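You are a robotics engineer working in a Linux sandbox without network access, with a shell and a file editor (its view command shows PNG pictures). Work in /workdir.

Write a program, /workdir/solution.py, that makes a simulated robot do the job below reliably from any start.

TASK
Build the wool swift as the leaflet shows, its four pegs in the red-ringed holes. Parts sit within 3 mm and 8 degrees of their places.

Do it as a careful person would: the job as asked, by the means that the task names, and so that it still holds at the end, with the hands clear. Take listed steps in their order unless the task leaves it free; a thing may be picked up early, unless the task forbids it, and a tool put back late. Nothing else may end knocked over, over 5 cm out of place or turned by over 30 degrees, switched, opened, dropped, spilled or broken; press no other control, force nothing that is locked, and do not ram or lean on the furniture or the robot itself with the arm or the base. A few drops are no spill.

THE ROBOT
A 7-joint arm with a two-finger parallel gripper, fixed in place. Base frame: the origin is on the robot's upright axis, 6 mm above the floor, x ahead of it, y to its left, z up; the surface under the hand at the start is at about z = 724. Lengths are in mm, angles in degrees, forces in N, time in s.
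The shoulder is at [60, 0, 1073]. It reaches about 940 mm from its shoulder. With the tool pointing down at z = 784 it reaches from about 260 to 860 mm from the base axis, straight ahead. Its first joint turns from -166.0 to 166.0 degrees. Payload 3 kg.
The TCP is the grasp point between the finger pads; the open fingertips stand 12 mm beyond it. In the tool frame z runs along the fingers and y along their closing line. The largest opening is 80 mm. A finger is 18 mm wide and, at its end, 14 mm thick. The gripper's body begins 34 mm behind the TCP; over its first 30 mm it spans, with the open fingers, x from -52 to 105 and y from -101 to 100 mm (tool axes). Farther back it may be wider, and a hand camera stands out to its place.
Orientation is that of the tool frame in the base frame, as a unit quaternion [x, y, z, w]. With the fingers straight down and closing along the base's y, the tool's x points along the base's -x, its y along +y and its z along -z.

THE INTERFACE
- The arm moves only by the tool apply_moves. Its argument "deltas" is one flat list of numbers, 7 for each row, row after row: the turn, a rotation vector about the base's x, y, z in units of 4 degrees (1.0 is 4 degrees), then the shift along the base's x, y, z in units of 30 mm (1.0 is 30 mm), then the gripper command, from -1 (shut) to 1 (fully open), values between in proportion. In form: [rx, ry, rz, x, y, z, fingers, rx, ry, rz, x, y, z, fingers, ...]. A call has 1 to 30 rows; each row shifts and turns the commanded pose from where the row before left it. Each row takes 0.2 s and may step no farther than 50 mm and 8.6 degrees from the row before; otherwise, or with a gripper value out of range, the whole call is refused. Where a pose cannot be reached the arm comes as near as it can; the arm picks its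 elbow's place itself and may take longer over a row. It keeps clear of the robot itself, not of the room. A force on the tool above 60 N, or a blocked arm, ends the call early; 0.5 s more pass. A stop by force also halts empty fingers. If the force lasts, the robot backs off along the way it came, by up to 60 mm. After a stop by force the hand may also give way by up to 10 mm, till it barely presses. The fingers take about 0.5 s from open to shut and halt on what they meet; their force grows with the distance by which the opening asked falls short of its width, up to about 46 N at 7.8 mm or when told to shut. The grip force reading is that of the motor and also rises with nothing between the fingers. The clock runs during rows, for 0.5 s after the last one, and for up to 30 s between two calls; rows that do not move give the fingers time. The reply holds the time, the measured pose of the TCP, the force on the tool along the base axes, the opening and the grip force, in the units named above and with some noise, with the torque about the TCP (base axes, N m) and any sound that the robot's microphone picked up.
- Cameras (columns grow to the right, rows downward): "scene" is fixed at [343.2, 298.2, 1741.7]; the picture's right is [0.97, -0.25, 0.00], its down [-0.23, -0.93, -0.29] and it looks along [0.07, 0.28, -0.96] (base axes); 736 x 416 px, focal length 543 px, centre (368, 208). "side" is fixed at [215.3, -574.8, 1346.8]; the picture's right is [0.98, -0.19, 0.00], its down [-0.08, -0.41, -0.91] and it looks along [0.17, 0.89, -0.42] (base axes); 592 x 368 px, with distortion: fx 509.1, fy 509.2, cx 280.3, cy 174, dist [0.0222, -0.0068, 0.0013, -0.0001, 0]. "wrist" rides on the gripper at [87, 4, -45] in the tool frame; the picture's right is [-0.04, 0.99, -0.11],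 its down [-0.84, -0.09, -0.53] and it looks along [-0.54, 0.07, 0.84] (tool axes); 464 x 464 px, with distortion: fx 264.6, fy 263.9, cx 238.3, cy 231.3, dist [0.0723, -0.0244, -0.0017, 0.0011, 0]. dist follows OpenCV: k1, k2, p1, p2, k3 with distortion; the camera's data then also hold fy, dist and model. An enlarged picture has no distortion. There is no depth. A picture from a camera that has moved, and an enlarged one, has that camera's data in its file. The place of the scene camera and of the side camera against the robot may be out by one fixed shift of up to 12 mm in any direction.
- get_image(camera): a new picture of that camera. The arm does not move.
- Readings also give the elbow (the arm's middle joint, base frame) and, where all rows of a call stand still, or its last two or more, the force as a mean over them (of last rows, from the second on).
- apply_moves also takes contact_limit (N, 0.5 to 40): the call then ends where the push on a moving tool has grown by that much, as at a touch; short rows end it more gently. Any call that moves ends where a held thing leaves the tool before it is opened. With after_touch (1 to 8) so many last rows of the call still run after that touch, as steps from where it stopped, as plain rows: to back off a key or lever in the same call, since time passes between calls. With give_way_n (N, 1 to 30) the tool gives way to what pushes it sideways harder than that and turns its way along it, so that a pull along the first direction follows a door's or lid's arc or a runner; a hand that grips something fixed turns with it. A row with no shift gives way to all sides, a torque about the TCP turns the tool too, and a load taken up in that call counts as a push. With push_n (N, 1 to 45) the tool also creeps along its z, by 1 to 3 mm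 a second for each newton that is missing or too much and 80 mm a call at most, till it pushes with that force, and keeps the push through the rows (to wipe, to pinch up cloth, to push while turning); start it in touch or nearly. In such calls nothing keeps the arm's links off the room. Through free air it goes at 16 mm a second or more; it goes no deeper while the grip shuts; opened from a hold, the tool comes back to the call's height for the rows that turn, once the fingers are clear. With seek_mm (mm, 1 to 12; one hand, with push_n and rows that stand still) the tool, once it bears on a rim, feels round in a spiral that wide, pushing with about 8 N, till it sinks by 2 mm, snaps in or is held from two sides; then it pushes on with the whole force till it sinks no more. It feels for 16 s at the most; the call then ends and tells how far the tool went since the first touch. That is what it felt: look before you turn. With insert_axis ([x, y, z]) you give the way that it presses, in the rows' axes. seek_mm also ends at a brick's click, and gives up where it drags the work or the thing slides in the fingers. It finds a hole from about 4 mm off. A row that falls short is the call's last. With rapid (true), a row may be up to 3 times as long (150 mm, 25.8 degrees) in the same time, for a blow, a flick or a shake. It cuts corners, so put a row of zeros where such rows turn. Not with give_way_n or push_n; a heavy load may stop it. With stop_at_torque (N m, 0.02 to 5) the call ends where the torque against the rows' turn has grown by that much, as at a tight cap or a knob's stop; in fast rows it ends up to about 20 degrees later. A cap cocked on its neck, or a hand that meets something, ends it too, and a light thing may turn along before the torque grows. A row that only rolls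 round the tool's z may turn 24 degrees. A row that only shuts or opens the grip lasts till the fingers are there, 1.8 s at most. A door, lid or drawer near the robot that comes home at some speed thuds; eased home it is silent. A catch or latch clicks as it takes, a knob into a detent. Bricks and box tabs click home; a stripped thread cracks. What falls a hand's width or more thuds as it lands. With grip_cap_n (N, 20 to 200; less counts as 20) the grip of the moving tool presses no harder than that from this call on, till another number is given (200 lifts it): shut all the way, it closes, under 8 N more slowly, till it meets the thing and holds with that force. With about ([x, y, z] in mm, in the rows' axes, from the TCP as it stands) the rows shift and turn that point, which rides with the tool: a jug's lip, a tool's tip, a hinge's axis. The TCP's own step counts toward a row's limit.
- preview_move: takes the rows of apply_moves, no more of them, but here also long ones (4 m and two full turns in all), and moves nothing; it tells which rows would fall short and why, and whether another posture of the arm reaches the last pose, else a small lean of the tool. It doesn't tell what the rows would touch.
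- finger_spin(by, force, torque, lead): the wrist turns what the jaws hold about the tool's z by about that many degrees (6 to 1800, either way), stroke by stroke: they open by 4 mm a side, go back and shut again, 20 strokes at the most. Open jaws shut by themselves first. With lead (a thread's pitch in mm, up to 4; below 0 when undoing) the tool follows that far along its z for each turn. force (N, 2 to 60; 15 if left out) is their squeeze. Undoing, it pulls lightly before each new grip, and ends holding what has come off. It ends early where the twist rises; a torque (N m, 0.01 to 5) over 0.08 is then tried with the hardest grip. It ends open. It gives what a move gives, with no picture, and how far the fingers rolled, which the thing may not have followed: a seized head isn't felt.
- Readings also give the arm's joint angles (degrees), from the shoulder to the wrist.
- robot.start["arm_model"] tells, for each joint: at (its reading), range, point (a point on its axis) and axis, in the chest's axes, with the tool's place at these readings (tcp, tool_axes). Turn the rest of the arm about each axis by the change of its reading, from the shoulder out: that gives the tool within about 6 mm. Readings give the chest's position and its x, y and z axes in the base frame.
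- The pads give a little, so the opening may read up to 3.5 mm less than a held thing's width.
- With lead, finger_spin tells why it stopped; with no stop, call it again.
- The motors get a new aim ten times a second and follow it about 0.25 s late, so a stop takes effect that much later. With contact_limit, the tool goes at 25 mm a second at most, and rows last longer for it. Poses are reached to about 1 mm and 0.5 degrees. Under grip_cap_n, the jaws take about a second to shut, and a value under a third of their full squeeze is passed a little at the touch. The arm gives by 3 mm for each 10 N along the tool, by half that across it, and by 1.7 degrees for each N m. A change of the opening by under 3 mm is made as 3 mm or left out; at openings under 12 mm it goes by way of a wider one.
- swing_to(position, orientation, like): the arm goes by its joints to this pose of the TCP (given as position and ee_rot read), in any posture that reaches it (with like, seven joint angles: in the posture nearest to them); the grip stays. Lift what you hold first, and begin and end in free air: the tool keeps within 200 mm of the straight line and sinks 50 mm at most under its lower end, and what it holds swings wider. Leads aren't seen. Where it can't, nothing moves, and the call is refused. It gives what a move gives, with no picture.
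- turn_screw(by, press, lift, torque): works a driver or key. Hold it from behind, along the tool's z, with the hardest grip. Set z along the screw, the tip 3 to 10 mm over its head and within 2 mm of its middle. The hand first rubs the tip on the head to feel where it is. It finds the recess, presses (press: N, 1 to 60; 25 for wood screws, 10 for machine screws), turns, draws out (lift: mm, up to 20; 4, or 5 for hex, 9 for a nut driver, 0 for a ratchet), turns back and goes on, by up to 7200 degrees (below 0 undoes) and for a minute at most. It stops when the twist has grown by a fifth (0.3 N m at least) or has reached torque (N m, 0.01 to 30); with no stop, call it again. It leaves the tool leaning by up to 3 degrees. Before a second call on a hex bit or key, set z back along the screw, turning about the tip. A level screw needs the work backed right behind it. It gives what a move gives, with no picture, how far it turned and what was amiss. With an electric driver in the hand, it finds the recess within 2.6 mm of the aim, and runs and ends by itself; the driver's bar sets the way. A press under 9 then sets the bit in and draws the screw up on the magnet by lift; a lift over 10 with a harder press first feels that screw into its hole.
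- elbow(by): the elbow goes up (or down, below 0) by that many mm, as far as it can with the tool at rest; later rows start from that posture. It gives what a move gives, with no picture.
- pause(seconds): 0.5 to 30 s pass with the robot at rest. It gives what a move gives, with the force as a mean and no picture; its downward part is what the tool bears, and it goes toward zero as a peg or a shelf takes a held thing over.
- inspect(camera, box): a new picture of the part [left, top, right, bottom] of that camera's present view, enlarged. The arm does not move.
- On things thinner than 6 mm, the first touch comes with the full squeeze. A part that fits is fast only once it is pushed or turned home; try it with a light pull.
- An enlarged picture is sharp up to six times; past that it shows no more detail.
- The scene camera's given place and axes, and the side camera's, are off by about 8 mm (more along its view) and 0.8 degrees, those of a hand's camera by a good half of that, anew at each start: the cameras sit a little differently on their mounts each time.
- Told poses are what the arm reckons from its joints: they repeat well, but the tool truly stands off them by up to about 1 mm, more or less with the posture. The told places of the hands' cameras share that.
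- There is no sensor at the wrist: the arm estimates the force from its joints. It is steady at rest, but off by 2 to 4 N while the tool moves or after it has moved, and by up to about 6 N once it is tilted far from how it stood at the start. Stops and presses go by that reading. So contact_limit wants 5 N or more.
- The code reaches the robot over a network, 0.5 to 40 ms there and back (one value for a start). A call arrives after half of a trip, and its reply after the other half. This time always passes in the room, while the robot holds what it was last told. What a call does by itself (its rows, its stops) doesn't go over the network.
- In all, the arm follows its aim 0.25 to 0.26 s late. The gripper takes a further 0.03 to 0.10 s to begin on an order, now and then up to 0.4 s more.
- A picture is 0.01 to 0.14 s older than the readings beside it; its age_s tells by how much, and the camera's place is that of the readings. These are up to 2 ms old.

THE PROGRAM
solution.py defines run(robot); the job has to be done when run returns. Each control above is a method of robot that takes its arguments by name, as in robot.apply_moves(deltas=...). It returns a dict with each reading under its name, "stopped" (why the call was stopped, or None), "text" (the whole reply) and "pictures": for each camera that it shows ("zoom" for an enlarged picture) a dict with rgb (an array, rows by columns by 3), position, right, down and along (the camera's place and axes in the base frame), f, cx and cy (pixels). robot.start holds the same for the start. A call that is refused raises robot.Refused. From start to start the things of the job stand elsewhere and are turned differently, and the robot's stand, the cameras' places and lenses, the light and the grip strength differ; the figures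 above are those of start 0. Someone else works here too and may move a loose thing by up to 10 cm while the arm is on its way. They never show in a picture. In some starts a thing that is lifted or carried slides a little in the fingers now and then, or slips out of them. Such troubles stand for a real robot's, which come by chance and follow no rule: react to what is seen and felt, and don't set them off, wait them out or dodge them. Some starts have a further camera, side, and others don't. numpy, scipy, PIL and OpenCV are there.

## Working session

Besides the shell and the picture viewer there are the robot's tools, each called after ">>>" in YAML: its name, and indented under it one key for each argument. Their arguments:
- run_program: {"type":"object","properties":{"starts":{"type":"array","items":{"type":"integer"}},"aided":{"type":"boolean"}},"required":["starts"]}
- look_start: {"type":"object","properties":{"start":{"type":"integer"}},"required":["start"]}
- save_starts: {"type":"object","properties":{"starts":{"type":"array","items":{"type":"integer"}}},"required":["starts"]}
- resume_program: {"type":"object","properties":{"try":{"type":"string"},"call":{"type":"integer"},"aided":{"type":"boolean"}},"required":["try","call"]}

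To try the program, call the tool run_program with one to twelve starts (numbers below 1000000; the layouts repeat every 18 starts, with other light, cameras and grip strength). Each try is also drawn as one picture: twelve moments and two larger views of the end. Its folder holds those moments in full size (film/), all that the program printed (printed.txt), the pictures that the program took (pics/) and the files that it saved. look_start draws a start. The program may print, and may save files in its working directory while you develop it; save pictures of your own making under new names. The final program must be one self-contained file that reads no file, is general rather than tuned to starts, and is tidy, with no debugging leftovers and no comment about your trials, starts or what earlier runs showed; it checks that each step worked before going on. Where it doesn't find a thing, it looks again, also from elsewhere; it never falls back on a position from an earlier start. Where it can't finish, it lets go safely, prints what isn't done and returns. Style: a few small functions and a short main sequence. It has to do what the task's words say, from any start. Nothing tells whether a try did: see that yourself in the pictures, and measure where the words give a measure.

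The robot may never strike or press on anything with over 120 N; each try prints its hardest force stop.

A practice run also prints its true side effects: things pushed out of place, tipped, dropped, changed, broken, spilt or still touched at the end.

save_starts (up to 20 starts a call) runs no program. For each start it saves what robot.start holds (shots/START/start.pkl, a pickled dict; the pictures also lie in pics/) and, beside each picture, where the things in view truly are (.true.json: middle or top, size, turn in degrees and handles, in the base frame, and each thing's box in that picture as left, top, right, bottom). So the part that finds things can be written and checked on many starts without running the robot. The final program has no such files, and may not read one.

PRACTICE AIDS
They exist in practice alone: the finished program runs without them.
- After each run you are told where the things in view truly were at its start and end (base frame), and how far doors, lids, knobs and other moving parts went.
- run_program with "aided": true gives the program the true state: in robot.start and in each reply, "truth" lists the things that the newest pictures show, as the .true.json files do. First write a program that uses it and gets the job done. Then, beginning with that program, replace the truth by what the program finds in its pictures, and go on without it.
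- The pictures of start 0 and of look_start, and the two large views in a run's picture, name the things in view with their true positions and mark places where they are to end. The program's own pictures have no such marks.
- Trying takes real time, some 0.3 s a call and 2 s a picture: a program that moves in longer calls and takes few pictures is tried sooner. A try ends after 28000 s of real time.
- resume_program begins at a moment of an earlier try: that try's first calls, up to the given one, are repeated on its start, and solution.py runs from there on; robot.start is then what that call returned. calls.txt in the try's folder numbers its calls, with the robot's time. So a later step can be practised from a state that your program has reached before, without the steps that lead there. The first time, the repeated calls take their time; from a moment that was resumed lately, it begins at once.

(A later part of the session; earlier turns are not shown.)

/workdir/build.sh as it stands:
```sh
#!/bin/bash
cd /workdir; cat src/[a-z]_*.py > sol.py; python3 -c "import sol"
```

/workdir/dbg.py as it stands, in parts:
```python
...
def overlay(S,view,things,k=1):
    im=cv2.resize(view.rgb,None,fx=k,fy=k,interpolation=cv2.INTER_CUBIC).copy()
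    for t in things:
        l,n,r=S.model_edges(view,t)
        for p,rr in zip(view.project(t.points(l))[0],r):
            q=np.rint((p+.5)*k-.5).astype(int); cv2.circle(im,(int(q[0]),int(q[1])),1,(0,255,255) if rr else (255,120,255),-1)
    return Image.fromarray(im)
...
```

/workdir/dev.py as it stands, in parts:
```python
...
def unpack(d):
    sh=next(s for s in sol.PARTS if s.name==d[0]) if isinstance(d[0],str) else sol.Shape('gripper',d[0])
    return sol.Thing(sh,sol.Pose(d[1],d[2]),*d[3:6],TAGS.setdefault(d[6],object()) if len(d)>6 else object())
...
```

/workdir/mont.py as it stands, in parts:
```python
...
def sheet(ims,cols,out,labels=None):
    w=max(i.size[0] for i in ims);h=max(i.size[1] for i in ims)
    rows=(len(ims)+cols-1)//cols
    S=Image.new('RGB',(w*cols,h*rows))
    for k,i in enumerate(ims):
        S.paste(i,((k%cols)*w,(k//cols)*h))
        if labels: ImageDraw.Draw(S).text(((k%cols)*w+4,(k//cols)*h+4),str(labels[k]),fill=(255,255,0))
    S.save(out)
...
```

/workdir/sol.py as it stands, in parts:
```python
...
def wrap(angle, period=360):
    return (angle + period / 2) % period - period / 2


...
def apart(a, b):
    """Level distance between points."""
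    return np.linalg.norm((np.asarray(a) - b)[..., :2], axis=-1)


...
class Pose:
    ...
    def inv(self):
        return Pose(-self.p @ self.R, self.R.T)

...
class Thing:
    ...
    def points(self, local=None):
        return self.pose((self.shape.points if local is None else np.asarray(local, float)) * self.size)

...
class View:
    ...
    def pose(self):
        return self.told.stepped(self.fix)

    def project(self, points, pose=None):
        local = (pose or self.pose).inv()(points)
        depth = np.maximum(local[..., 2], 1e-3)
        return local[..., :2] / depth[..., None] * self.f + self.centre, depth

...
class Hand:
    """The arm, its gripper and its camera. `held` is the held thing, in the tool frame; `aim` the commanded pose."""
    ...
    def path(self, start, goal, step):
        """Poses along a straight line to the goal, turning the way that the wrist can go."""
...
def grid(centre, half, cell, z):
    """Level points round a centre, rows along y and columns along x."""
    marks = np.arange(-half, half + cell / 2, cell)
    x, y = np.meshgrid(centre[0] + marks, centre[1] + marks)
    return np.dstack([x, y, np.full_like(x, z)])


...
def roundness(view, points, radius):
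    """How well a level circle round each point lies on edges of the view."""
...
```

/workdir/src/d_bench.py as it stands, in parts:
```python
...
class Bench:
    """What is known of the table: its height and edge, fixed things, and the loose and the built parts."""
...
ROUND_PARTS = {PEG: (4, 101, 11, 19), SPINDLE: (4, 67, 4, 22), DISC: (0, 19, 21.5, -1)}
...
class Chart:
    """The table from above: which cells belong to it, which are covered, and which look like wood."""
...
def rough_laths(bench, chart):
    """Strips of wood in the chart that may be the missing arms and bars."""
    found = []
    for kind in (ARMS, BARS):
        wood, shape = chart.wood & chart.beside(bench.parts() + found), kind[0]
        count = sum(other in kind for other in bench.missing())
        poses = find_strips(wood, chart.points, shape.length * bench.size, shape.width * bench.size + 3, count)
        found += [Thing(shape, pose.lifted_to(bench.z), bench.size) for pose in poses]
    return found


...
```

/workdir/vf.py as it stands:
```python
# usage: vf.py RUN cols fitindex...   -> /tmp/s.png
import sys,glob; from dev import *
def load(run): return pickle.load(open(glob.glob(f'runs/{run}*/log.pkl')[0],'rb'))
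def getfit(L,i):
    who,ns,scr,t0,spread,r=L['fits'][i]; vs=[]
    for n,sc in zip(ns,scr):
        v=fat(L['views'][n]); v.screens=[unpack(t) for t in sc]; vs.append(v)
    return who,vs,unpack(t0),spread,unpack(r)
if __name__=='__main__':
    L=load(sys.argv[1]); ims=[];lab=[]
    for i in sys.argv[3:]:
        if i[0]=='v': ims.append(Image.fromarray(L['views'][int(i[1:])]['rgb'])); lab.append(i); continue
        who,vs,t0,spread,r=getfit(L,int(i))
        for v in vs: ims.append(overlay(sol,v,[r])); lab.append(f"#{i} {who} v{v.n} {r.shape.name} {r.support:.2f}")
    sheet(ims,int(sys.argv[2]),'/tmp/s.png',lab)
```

```bash
cd /workdir && python3 - <<'E'
from vf import *
ims=[];lab=[]
for run,ns in (('017_start9',(4,6,22)),('017_start13',(2,4,20))):
    L=load(run)
    for n in ns: ims.append(Image.fromarray(L['views'][n]['rgb'])); lab.append(f'{run} {n}')
sheet(ims,3,'/tmp/s.png',lab)
E
grep -E "find_round|SETB" runs/017_start6/printed.txt | grep -E "spindle|SETB" | cut -c1-150; echo;  grep -E "find_round|SETB|sight" runs/017_start9/printed.txt | grep -E "spindle|SETB|disc" | cut -c1-150
```

```text
   fit#19 find_round_parts [55, 57, 59] spindle p=[633.62 228.07 741.2 ] yaw=0.0 tilt=0.0 sup=0.43 d=[-0.68 -0.83  0.  ] [0. 0. 0.]
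   fit#20 find_round_parts [55, 57, 59] spindle p=[629.58 236.75 741.2 ] yaw=0.0 tilt=0.0 sup=0.45 d=[-1.22  0.15  0.  ] [0. 0. 0.]
   fit#21 find_round_parts [55, 57, 59] spindle p=[619.88 255.25 741.2 ] yaw=0.0 tilt=0.0 sup=0.38 d=[ 0.98 -0.25  0.  ] [0. 0. 0.]
   fit#22 find_round_parts [55, 57, 59] spindle p=[698.35 188.34 741.2 ] yaw=0.0 tilt=0.0 sup=0.28 d=[-0.35 -1.36  0.  ] [0. 0. 0.]
   fit#27 find_round_parts [61, 63, 65] spindle p=[600.94 145.77 741.2 ] yaw=0.0 tilt=0.0 sup=0.55 d=[ 0.44 -0.13  0.  ] [0. 0. 0.]
   fit#28 find_round_parts [61, 63, 65] spindle p=[572.11 154.13 741.2 ] yaw=0.0 tilt=0.0 sup=0.31 d=[ 1.01 -0.17  0.  ] [0. 0. 0.]
   fit#29 find_round_parts [61, 63, 65] spindle p=[573.54 166.58 741.2 ] yaw=0.0 tilt=0.0 sup=0.29 d=[0.34 0.38 0.  ] [0. 0. 0.]
   fit#30 find_round_parts [61, 63, 65] spindle p=[581.32 143.86 741.2 ] yaw=0.0 tilt=0.0 sup=0.25 d=[-0.28 -1.34  0.  ] [0. 0. 0.]
   fit#35 find_round_parts [67, 69, 71] spindle p=[563.62 130.96 741.2 ] yaw=0.0 tilt=0.0 sup=0.30 d=[-0.88  2.06  0.  ] [0. 0. 0.]
   fit#36 find_round_parts [67, 69, 71] spindle p=[555.27 138.54 741.2 ] yaw=0.0 tilt=0.0 sup=0.35 d=[-0.13 -0.86  0.  ] [0. 0. 0.]
   fit#37 find_round_parts [67, 69, 71] spindle p=[490.98  75.71 741.2 ] yaw=0.0 tilt=0.0 sup=0.20 d=[-1.42 -0.69  0.  ] [0. 0. 0.]
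   fit#38 find_round_parts [67, 69, 71] spindle p=[495.21  89.7  741.2 ] yaw=0.0 tilt=0.0 sup=0.30 d=[-0.69  0.7   0.  ] [0. 0. 0.]
   fit#43 find_round_parts [73, 75, 77] spindle p=[698.   273.02 741.2 ] yaw=0.0 tilt=0.0 sup=0.41 d=[ 1.1  -0.08  0.  ] [0. 0. 0.]
   fit#44 find_round_parts [73, 75, 77] spindle p=[713.13 254.54 741.2 ] yaw=0.0 tilt=0.0 sup=0.45 d=[ 0.13 -0.36  0.  ] [0. 0. 0.]
   fit#45 find_round_parts [73, 75, 77] spindle p=[718.35 239.62 741.2 ] yaw=0.0 tilt=0.0 sup=0.45 d=[-0.95  0.12  0.  ] [0. 0. 0.]
   fit#46 find_round_parts [73, 75, 77] spindle p=[716.88 243.89 741.2 ] yaw=0.0 tilt=0.0 sup=0.47 d=[-0.32 -0.51  0.  ] [0. 0. 0.]
SETBACK not found: spindle
   fit#47 find_round_parts [88, 90, 92] spindle p=[633.48 228.1  741.2 ] yaw=0.0 tilt=0.0 sup=0.41 d=[-0.82 -0.8   0.  ] [0. 0. 0.]
   fit#48 find_round_parts [88, 90, 92] spindle p=[637.81 245.53 741.2 ] yaw=0.0 tilt=0.0 sup=0.45 d=[-0.69 -0.17  0.  ] [0. 0. 0.]
   fit#49 find_round_parts [88, 90, 92] spindle p=[619.15 255.06 741.2 ] yaw=0.0 tilt=0.0 sup=0.35 d=[ 0.25 -0.44  0.  ] [0. 0. 0.]
   fit#50 find_round_parts [88, 90, 92] spindle p=[629.7  236.65 741.2 ] yaw=0.0 tilt=0.0 sup=0.37 d=[-1.1  -0.65  0.  ] [0. 0. 0.]
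   fit#51 find_round_parts [94, 96, 98] spindle p=[600.81 145.94 741.2 ] yaw=0.0 tilt=0.0 sup=0.56 d=[ 0.31 -0.06  0.  ] [0. 0. 0.]
   fit#52 find_round_parts [94, 96, 98] spindle p=[571.06 153.1  741.2 ] yaw=0.0 tilt=0.0 sup=0.30 d=[-0.04  0.1   0.  ] [0. 0. 0.]
   fit#53 find_round_parts [94, 96, 98] spindle p=[573.15 166.12 741.2 ] yaw=0.0 tilt=0.0 sup=0.38 d=[-0.05 -0.18  0.  ] [0. 0. 0.]
   fit#54 find_round_parts [94, 96, 98] spindle p=[581.47 142.9  741.2 ] yaw=0.0 tilt=0.0 sup=0.20 d=[-0.13 -1.7   0.  ] [0. 0. 0.]

SETBACK the camera could not be measured on an arm
   fit#21 find_round_parts [95, 97, 99] spindle p=[ 563.73 -316.52  738.9 ] yaw=0.0 tilt=0.0 sup=0.33 d=[-1.57 -0.52  0.  ] [0. 0. 0.]
   fit#22 find_round_parts [95, 97, 99] spindle p=[ 588.45 -318.15  738.9 ] yaw=0.0 tilt=0.0 sup=0.37 d=[0.05 0.65 0.  ] [0. 0. 0.]
   fit#23 find_round_parts [95, 97, 99] spindle p=[ 672.33 -293.3   738.9 ] yaw=0.0 tilt=0.0 sup=0.14 d=[-0.07  0.3   0.  ] [0. 0. 0.]
   fit#24 find_round_parts [95, 97, 99] spindle p=[ 623.87 -312.14  738.9 ] yaw=0.0 tilt=0.0 sup=0.32 d=[1.87 0.36 0.  ] [0. 0. 0.]
   fit#25 find_round_parts [95, 97, 99] spacer disc p=[ 590.66 -314.55  734.9 ] yaw=0.0 tilt=0.0 sup=0.07 d=[0.86 0.75 0.  ] [0. 0. 0.]
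   fit#26 find_round_parts [95, 97, 99] spacer disc p=[ 584.62 -369.1   734.9 ] yaw=0.0 tilt=0.0 sup=0.08 d=[1.12 0.1  0.  ] [0. 0. 0.]
   fit#27 find_round_parts [95, 97, 99] spacer disc p=[ 662.39 -364.63  734.9 ] yaw=0.0 tilt=0.0 sup=0.06 d=[0.49 1.07 0.  ] [0. 0. 0.]
   fit#28 find_round_parts [95, 97, 99] spacer disc p=[ 625.48 -315.71  734.9 ] yaw=0.0 tilt=0.0 sup=0.09 d=[-1.42 -1.81  0.  ] [0. 0. 0.]
   fit#29 find_round_parts [101, 103, 105] spindle p=[ 447.94 -338.54  738.9 ] yaw=0.0 tilt=0.0 sup=0.25 d=[0.44 0.36 0.  ] [0. 0. 0.]
   fit#30 find_round_parts [101, 103, 105] spindle p=[ 375.18 -342.11  738.9 ] yaw=0.0 tilt=0.0 sup=0.16 d=[-0.92  0.99  0.  ] [0. 0. 0.]
   fit#31 find_round_parts [101, 103, 105] spindle p=[ 388.98 -337.59  738.9 ] yaw=0.0 tilt=0.0 sup=0.16 d=[0.28 0.61 0.  ] [0. 0. 0.]
   fit#32 find_round_parts [101, 103, 105] spindle p=[ 450.88 -326.61  738.9 ] yaw=0.0 tilt=0.0 sup=0.21 d=[-0.82 -0.31  0.  ] [0. 0. 0.]
   fit#33 find_round_parts [101, 103, 105] spacer disc p=[ 385.77 -352.6   734.9 ] yaw=0.0 tilt=0.0 sup=0.94 d=[-0.13  0.3   0.  ] [0. 0. 0.]
   fit#34 find_round_parts [101, 103, 105] spacer disc p=[ 310.9  -329.63  734.9 ] yaw=0.0 tilt=0.0 sup=0.02 d=[-0.1   0.17  0.  ] [0. 0. 0.]
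   fit#35 find_round_parts [101, 103, 105] spacer disc p=[ 444.55 -335.74  734.9 ] yaw=0.0 tilt=0.0 sup=0.05 d=[-0.15 -0.34  0.  ] [0. 0. 0.]
   fit#36 find_round_parts [101, 103, 105] spacer disc p=[ 465.32 -333.78  734.9 ] yaw=0.0 tilt=0.0 sup=0.07 d=[-1.08  1.62  0.  ] [0. 0. 0.]
   fit#37 find_round_parts [107, 109, 111] spindle p=[ 468.69 -355.04  738.9 ] yaw=0.0 tilt=0.0 sup=0.60 d=[-0.11  0.26  0.  ] [0. 0. 0.]
   fit#38 find_round_parts [107, 109, 111] spindle p=[ 465.78 -337.75  738.9 ] yaw=0.0 tilt=0.0 sup=0.24 d=[-0.22  0.05  0.  ] [0. 0. 0.]
   fit#39 find_round_parts [107, 109, 111] spindle p=[ 467.33 -324.14  738.9 ] yaw=0.0 tilt=0.0 sup=0.27 d=[-0.77 -0.34  0.  ] [0. 0. 0.]
   fit#40 find_round_parts [107, 109, 111] spindle p=[ 407.71 -333.08  738.9 ] yaw=0.0 tilt=0.0 sup=0.18 d=[0.51 0.52 0.  ] [0. 0. 0.]
SETBACK the cross bar slipped out of the fingers
   fit#52 find_round_parts [151, 153, 156] spindle p=[ 632.66 -311.67  738.9 ] yaw=0.0 tilt=0.0 sup=0.45 d=[ 0.46 -0.07  0.  ] [0. 0. 0.]
   fit#53 find_round_parts [151, 153, 156] spindle p=[ 587.94 -380.12  738.9 ] yaw=0.0 tilt=0.0 sup=0.33 d=[-0.16  0.08  0.  ] [0. 0. 0.]
   fit#54 find_round_parts [151, 153, 156] spindle p=[ 596.85 -296.57  738.9 ] yaw=0.0 tilt=0.0 sup=0.40 d=[0.35 0.33 0.  ] [0. 0. 0.]
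   fit#55 find_round_parts [151, 153, 156] spindle p=[ 633.84 -366.45  738.9 ] yaw=0.0 tilt=0.0 sup=0.25 d=[-0.46  0.45  0.  ] [0. 0. 0.]
   fit#56 find_round_parts [151, 153, 156] spacer disc p=[ 573.18 -377.42  734.9 ] yaw=0.0 tilt=0.0 sup=0.15 d=[ 0.48 -0.72  0.  ] [0. 0. 0.]
   fit#57 find_round_parts [151, 153, 156] spacer disc p=[ 577.12 -318.97  734.9 ] yaw=0.0 tilt=0.0 sup=0.16 d=[-1.18 -1.77  0.  ] [0. 0. 0.]
   fit#58 find_round_parts [151, 153, 156] spacer disc p=[ 634.73 -383.02  734.9 ] yaw=0.0 tilt=0.0 sup=0.17 d=[ 0.43 -0.72  0.  ] [0. 0. 0.]
   fit#59 find_round_parts [151, 153, 156] spacer disc p=[ 639.98 -325.97  734.9 ] yaw=0.0 tilt=0.0 sup=0.17 d=[-1.32  1.73  0.  ] [0. 0. 0.]
SETBACK not found: spindle, spacer disc
   fit#60 find_round_parts [168, 170, 172] spindle p=[ 564.24 -315.52  738.9 ] yaw=0.0 tilt=0.0 sup=0.31 d=[-1.96  0.68  0.  ] [0. 0. 0.]
   fit#61 find_round_parts [168, 170, 172] spindle p=[ 573.81 -299.4   738.9 ] yaw=0.0 tilt=0.0 sup=0.23 d=[-0.09 -0.    0.  ] [0. 0. 0.]
   fit#62 find_round_parts [168, 170, 172] spindle p=[ 588.11 -301.09  738.9 ] yaw=0.0 tilt=0.0 sup=0.38 d=[-1.19  1.11  0.  ] [0. 0. 0.]
   fit#63 find_round_parts [168, 170, 172] spindle p=[ 577.41 -309.77  738.9 ] yaw=0.0 tilt=0.0 sup=0.30 d=[-0.69  0.83  0.  ] [0. 0. 0.]
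   fit#64 find_round_parts [168, 170, 172] spacer disc p=[ 591.93 -318.82  734.9 ] yaw=0.0 tilt=0.0 sup=0.08 d=[1.23 0.18 0.  ] [0. 0. 0.]
   fit#65 find_round_parts [168, 170, 172] spacer disc p=[ 586.   -370.76  734.9 ] yaw=0.0 tilt=0.0 sup=0.06 d=[ 1.6  -1.36  0.  ] [0. 0. 0.]
   fit#66 find_round_parts [168, 170, 172] spacer disc p=[ 629.64 -286.22  734.9 ] yaw=0.0 tilt=0.0 sup=0.06 d=[1.14 0.58 0.  ] [0. 0. 0.]
   fit#67 find_round_parts [168, 170, 172] spacer disc p=[ 639.21 -382.14  734.9 ] yaw=0.0 tilt=0.0 sup=0.09 d=[ 2.31 -0.84  0.  ] [0. 0. 0.]
   fit#68 find_round_parts [174, 176, 178] spindle p=[ 469.09 -354.9   738.9 ] yaw=0.0 tilt=0.0 sup=0.60 d=[0.29 0.4  0.  ] [0. 0. 0.]
   fit#69 find_round_parts [174, 176, 178] spindle p=[ 465.99 -338.11  738.9 ] yaw=0.0 tilt=0.0 sup=0.33 d=[-0.01 -0.31  0.  ] [0. 0. 0.]
   fit#70 find_round_parts [174, 176, 178] spindle p=[ 467.68 -324.37  738.9 ] yaw=0.0 tilt=0.0 sup=0.27 d=[-1.12  0.13  0.  ] [0. 0. 0.]
   fit#71 find_round_parts [174, 176, 178] spindle p=[ 479.32 -318.84  738.9 ] yaw=0.0 tilt=0.0 sup=0.24 d=[ 0.72 -0.64  0.  ] [0. 0. 0.]
   fit#72 find_round_parts [174, 176, 178] spacer disc p=[ 479.84 -333.24  734.9 ] yaw=0.0 tilt=0.0 sup=0.27 d=[ 1.24 -1.74  0.  ] [0. 0. 0.]
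   fit#73 find_round_parts [174, 176, 178] spacer disc p=[ 553.43 -347.82  734.9 ] yaw=0.0 tilt=0.0 sup=0.22 d=[-0.07 -0.22  0.  ] [0. 0. 0.]
   fit#74 find_round_parts [174, 176, 178] spacer disc p=[ 483.69 -310.56  734.9 ] yaw=0.0 tilt=0.0 sup=0.12 d=[ 2.29 -0.76  0.  ] [0. 0. 0.]
   fit#75 find_round_parts [174, 176, 178] spacer disc p=[ 409.73 -309.19  734.9 ] yaw=0.0 tilt=0.0 sup=0.03 d=[-0.27 -0.79  0.  ] [0. 0. 0.]
   fit#76 find_round_parts [180, 182, 184] spacer disc p=[ 385.97 -352.52  734.9 ] yaw=0.0 tilt=0.0 sup=0.94 d=[0.07 0.38 0.  ] [0. 0. 0.]
   fit#77 find_round_parts [180, 182, 184] spacer disc p=[ 310.67 -329.41  734.9 ] yaw=0.0 tilt=0.0 sup=0.02 d=[-0.33  0.39  0.  ] [0. 0. 0.]
   fit#78 find_round_parts [180, 182, 184] spacer disc p=[ 430.36 -351.69  734.9 ] yaw=0.0 tilt=0.0 sup=0.04 d=[1.76 0.51 0.  ] [0. 0. 0.]
   fit#79 find_round_parts [180, 182, 184] spacer disc p=[ 444.66 -335.23  734.9 ] yaw=0.0 tilt=0.0 sup=0.05 d=[-0.04  0.17  0.  ] [0. 0. 0.]
   fit#86 sight [210] spindle p=[ 469.32 -355.04  738.9 ] yaw=0.0 tilt=0.0 sup=0.65 d=[ 0.23 -0.14  0.  ] [0. 0. 0.]
   fit#97 sight [235] spacer disc p=[ 386.3  -352.17  735.15] yaw=0.0 tilt=0.0 sup=0.99 d=[0.33 0.35 0.25] [0. 0. 0.]
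SETBACK the spacer disc has shifted in the fingersTraceback (most recent call last):
  File "<stdin>", line 5, in <module>
KeyError: 4
```

View /tmp/s.png

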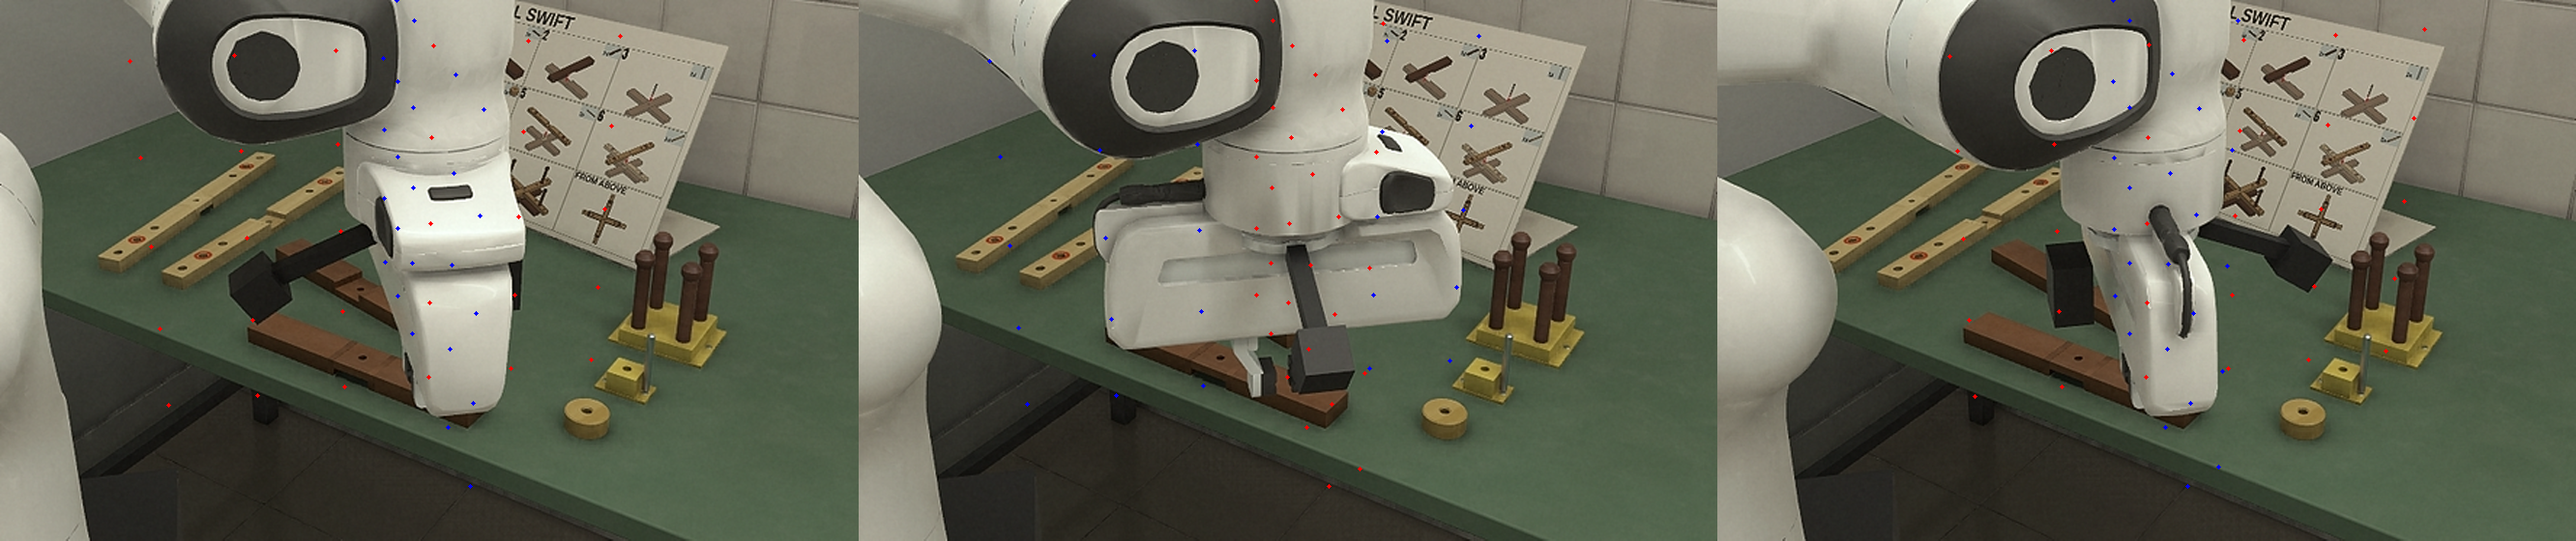

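```bash
cd /workdir && python3 - <<'E'
from vf import *
ims=[];lab=[]
for run,ns in (('017_start9',(5,22)),('017_start13',(3,20))):
    L=load(run)
    for n in ns: ims.append(Image.fromarray(L['views'][n]['rgb'])); lab.append(f'{run} {n}')
for run,i in (('017_start6',27),('017_start9',37)):
    L=load(run); who,vs,t0,sp,r=getfit(L,i)
    for v in vs[:2]:
        c=v.project(r.points([0,0,34]))[0].astype(int); im=overlay(sol,v,[],3); ims.append(im.crop((c[0]*3-232,c[1]*3-232,c[0]*3+232,c[1]*3+232))); lab.append(f'{run} {i}')
sheet([i.resize((380,380)) for i in ims],4,'/tmp/s.png',lab)
E
```

```text
(no output)
```

View /tmp/s.png

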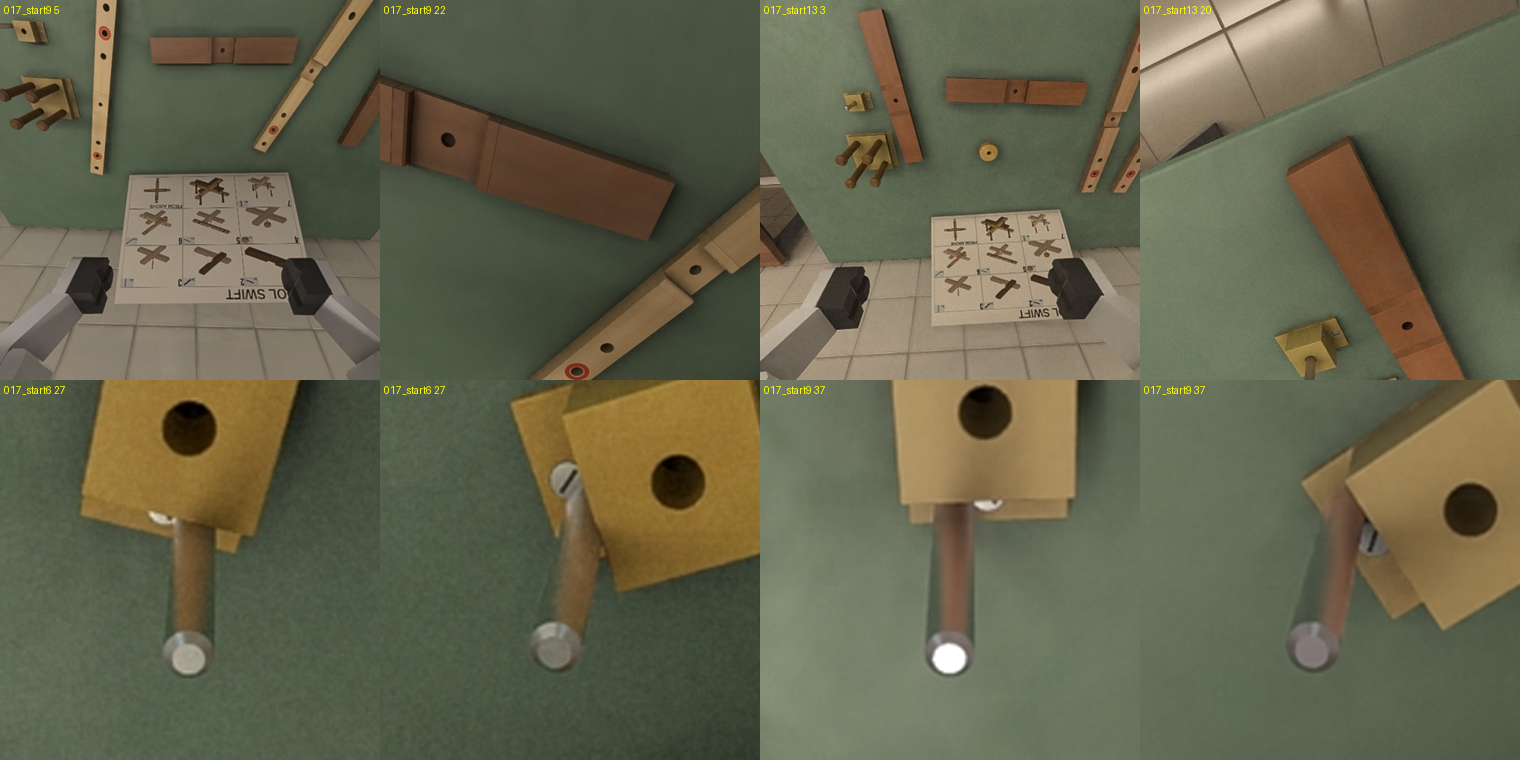

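```bash
cd /workdir && cat > t12.py <<'E'
from vf import *
import glob,os
from multiprocessing import Pool
def one(d):
    run=os.path.basename(d)+'/'; L=pickle.load(open(d+'/log.pkl','rb')); out=[]
    st=next((s for n,s in L['states'] if len(s['loose'])+len(s['built'])==10),None)
    if not st: return out
    truth=[unpack(t) for t in st['loose']+st['built']]
    for i,f in enumerate(L['fits']):
        if f[0]=='find_round_parts' and f[1][0]<120:
            who,vs,t0,sp,r=getfit(L,i)
            foot,h,rad,sunk=sol.ROUND_PARTS[r.shape]
            pts=sol.grid(r.pose.p,rad+8,0.7,r.pose.p[2]+h*r.size)
            sc=[cv2.GaussianBlur(sol.roundness(v,pts,rad*r.size),(0,0),1) for v in vs]; c=len(pts)//2
            per=[s[c-1:c+2,c-1:c+2].max() for s in sc]
            ok=any(t.shape is r.shape and sol.apart(t.pose.p,r.pose.p)<2 for t in truth)
            out.append((r.shape.name,ok,r.support,np.mean(per),min(per),run,i))
    return out
if __name__=='__main__':
    R=sum(Pool(4).map(one,sorted(glob.glob('runs/014*')+glob.glob('runs/017*'))),[])
    for name in ('spindle','peg','spacer disc'):
        for ok in (True,False):
            a=np.array([r[2:5] for r in R if r[0]==name and r[1]==ok]); s=(a[:,0]+a[:,1])/2
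            print(name,ok,len(a),'sup',np.percentile(a[:,0],[0,10,50,90,100]),'round',np.percentile(a[:,1],[0,10,50,90,100]),'mean',np.percentile(s,[0,10,50,90,100]))
E
nproc; python3 t12.py
cat > t13.py <<'E'
from vf import *
import glob,os
from multiprocessing import Pool
def one(d):
    L=pickle.load(open(d+'/log.pkl','rb'))
    class R: start=L['start']
    st=next((s for n,s in L['states'] if len(s['loose'])+len(s['built'])==10),None)
    truth=[unpack(t) for t in st['loose']+st['built']]
    ns=sorted(L['views']); ns=[n for n in ns if n<15 and L['views'][n]['position'][2]>1150]
    b=sol.Bench(sol.Hand(R)); views=[fat(L['views'][n],np.zeros(6)) for n in ns]
    res=[]
    for cal in (0,1):
        if cal:
            b.z,b.size=st['z'],st['size']
            for v in views: v.fix=st['_hand'][0]
        chart=sol.Chart(b,views); out=[]
        for s in sol.rough_laths(b,chart):
            t=min((t for t in truth if t.shape in sol.LATHS),key=lambda t:sol.apart(t.pose.p,s.pose.p)); e=t.pose.inv()(s.pose.p)
            out.append(f"{s.shape.name[-3:]}{'' if s.shape.name[-3:]==t.shape.name[-3:] else '!!!'}({e[0]:.0f},{e[1]:.0f},{sol.wrap(s.pose.yaw-t.pose.yaw,180):.0f})")
        res.append(' '.join(out))
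    return os.path.basename(d),len(ns),round(st['size'],2),*res
if __name__=='__main__':
    for r in Pool(4).map(one,sorted(glob.glob('runs/014*')+glob.glob('runs/017*'))): print(*r,sep=' | ')
E
sed -i 's/for kind in (ARMS, BARS):/for kind in (BARS, ARMS):/' src/d_bench.py; ./build.sh; python3 t13.py;  grep -h "calibrate_on" runs/01[47]*/printed.txt | sed 's/.*sup=//' | cut -c1-4 | paste - - | tr '\n\t' ' /'
```

```text
2
spindle True 18 sup [0.55 0.59 0.7  0.8  0.9 ] round [0.66 0.68 0.71 0.74 0.76] mean [0.63 0.64 0.7  0.77 0.82]
spindle False 142 sup [0.12 0.21 0.33 0.44 0.56] round [0.33 0.41 0.48 0.54 0.61] mean [0.27 0.33 0.41 0.46 0.52]
peg True 64 sup [0.86 0.91 0.95 0.98 0.99] round [0.72 0.76 0.8  0.83 0.86] mean [0.83 0.85 0.88 0.9  0.92]
peg False 48 sup [0.17 0.2  0.27 0.32 0.37] round [0.33 0.36 0.41 0.46 0.47] mean [0.25 0.29 0.34 0.38 0.42]
spacer disc True 16 sup [0.9  0.92 0.95 0.97 0.97] round [0.39 0.85 0.86 0.89 0.89] mean [0.66 0.88 0.9  0.92 0.93]
spacer disc False 156 sup [0.02 0.06 0.12 0.26 0.37] round [0.02 0.21 0.34 0.45 0.62] mean [0.02 0.14 0.23 0.33 0.48]
014_start14 | 5 | 1.01 | bar(10,13,-0) bar(9,-9,1) arm(3,15,1) arm(11,-8,1) | bar(2,-1,-0) bar(-2,-2,-1) arm(1,3,1) arm(-1,-3,-1)
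014_start4 | 4 | 0.99 | bar(8,-6,-1) bar(-1,-2,1) arm(10,4,1) arm(12,2,-0) | bar(1,-3,-1) bar(-5,-1,1) arm(-1,3,1) arm(3,1,-0)
014_start5 | 4 | 0.97 | bar(6,-2,-1) bar(-3,-8,-1) arm(-8,3,1) arm(5,3,-2) | bar(1,-3,1) bar(3,1,2) arm(9,3,1) arm(-3,-0,1)
014_start7 | 4 | 0.93 | bar(2,5,1) bar(3,5,1) arm(7,9,1) arm(0,7,-1) | bar(3,-1,1) bar(2,-0,1) arm(1,3,-1) arm(2,2,-1)
017_start1 | 5 | 0.98 | bar(-9,6,-1) bar(-7,-9,-0) arm(-8,-7,0) arm(-5,-8,-1) | bar(-6,-2,-1) bar(3,-2,-0) arm(-3,0,0) arm(-2,0,-1)
017_start10 | 4 | 1.01 | bar(-3,-0,0) bar(9,-1,0) arm(7,7,-0) arm(9,5,1) | bar(6,2,0) bar(5,-2,0) arm(4,4,-0) arm(1,3,1)
017_start11 | 4 | 1.03 | bar(12,12,1) bar(6,-11,-1) arm(1,-16,1) arm(9,11,1) | bar(0,1,1) bar(-1,-0,-1) arm(3,0,1) arm(1,-2,1)
017_start12 | 4 | 0.93 | bar(-4,1,0) bar(5,7,-2) arm(-4,9,1) arm(2,6,0) | bar(5,1,0) bar(4,1,1) arm(4,1,1) arm(-4,1,0)
017_start13 | 4 | 1.06 | bar(4,4,2) bar(-0,11,1) arm(-17,6,0) arm(-13,3,-0) | bar(1,1,-1) bar(2,2,1) arm(-2,0,0) arm(-4,0,-0)
017_start15 | 5 | 0.97 | bar(6,7,-0) bar(4,4,2) arm(1,7,-0) arm(8,5,1) | bar(1,-1,-0) bar(-1,-2,-0) arm(2,2,-0) arm(1,-0,1)
017_start16 | 5 | 1.02 | bar(2,-12,2) bar!!!(-48,-13,-3) arm(14,-12,1) arm!!!(-39,-14,0) | bar(2,-0,-1) bar(2,1,0) arm(4,0,1) arm(7,1,-0)
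017_start2 | 4 | 0.94 | bar(-3,1,2) bar(-3,4,1) arm(-3,5,1) arm(-0,4,-0) | bar(2,3,2) bar(0,0,1) arm(-1,1,1) arm(-2,0,-0)
017_start3 | 5 | 0.99 | bar(-3,9,1) bar(-1,-3,-1) arm(-8,-6,0) arm(-11,-8,1) | bar(2,1,-1) bar(1,-3,-1) arm(1,3,0) arm(1,2,1)
017_start6 | 4 | 0.99 | bar!!!(48,-1,0) bar(-9,-5,0) arm(-0,-4,0) arm!!!(-16,-6,-1) | bar(2,-2,-1) bar(5,-0,0) arm(1,3,0) arm(7,1,0)
017_start8 | 4 | 0.99 | bar(-3,-5,-0) bar(-1,-6,-1) arm(6,5,-0) arm(10,-2,-1) | bar(1,-4,-0) bar(1,-0,1) arm(-2,2,-0) arm(5,-0,-1)
017_start9 | 5 | 0.98 | bar(9,0,0) bar(2,-9,-0) arm(0,-10,0) arm(1,-8,1) | bar(-4,-2,-0) bar(1,-0,0) arm(-2,-1,1) arm(1,-1,0)
0.98/0.93 0.76/0.69 0.38/0.33 0.96/0.85 0.92/0.85 0.32/0.32 0.95/0.99 0.91/0.83 0.16/0.17 0.40/0.43 0.86/0.78 0.98/0.29 0.92/0.90 0.85/0.90 0.97/0.85 0.93/0.86 0.16/0.16 0.96/0.85 
```

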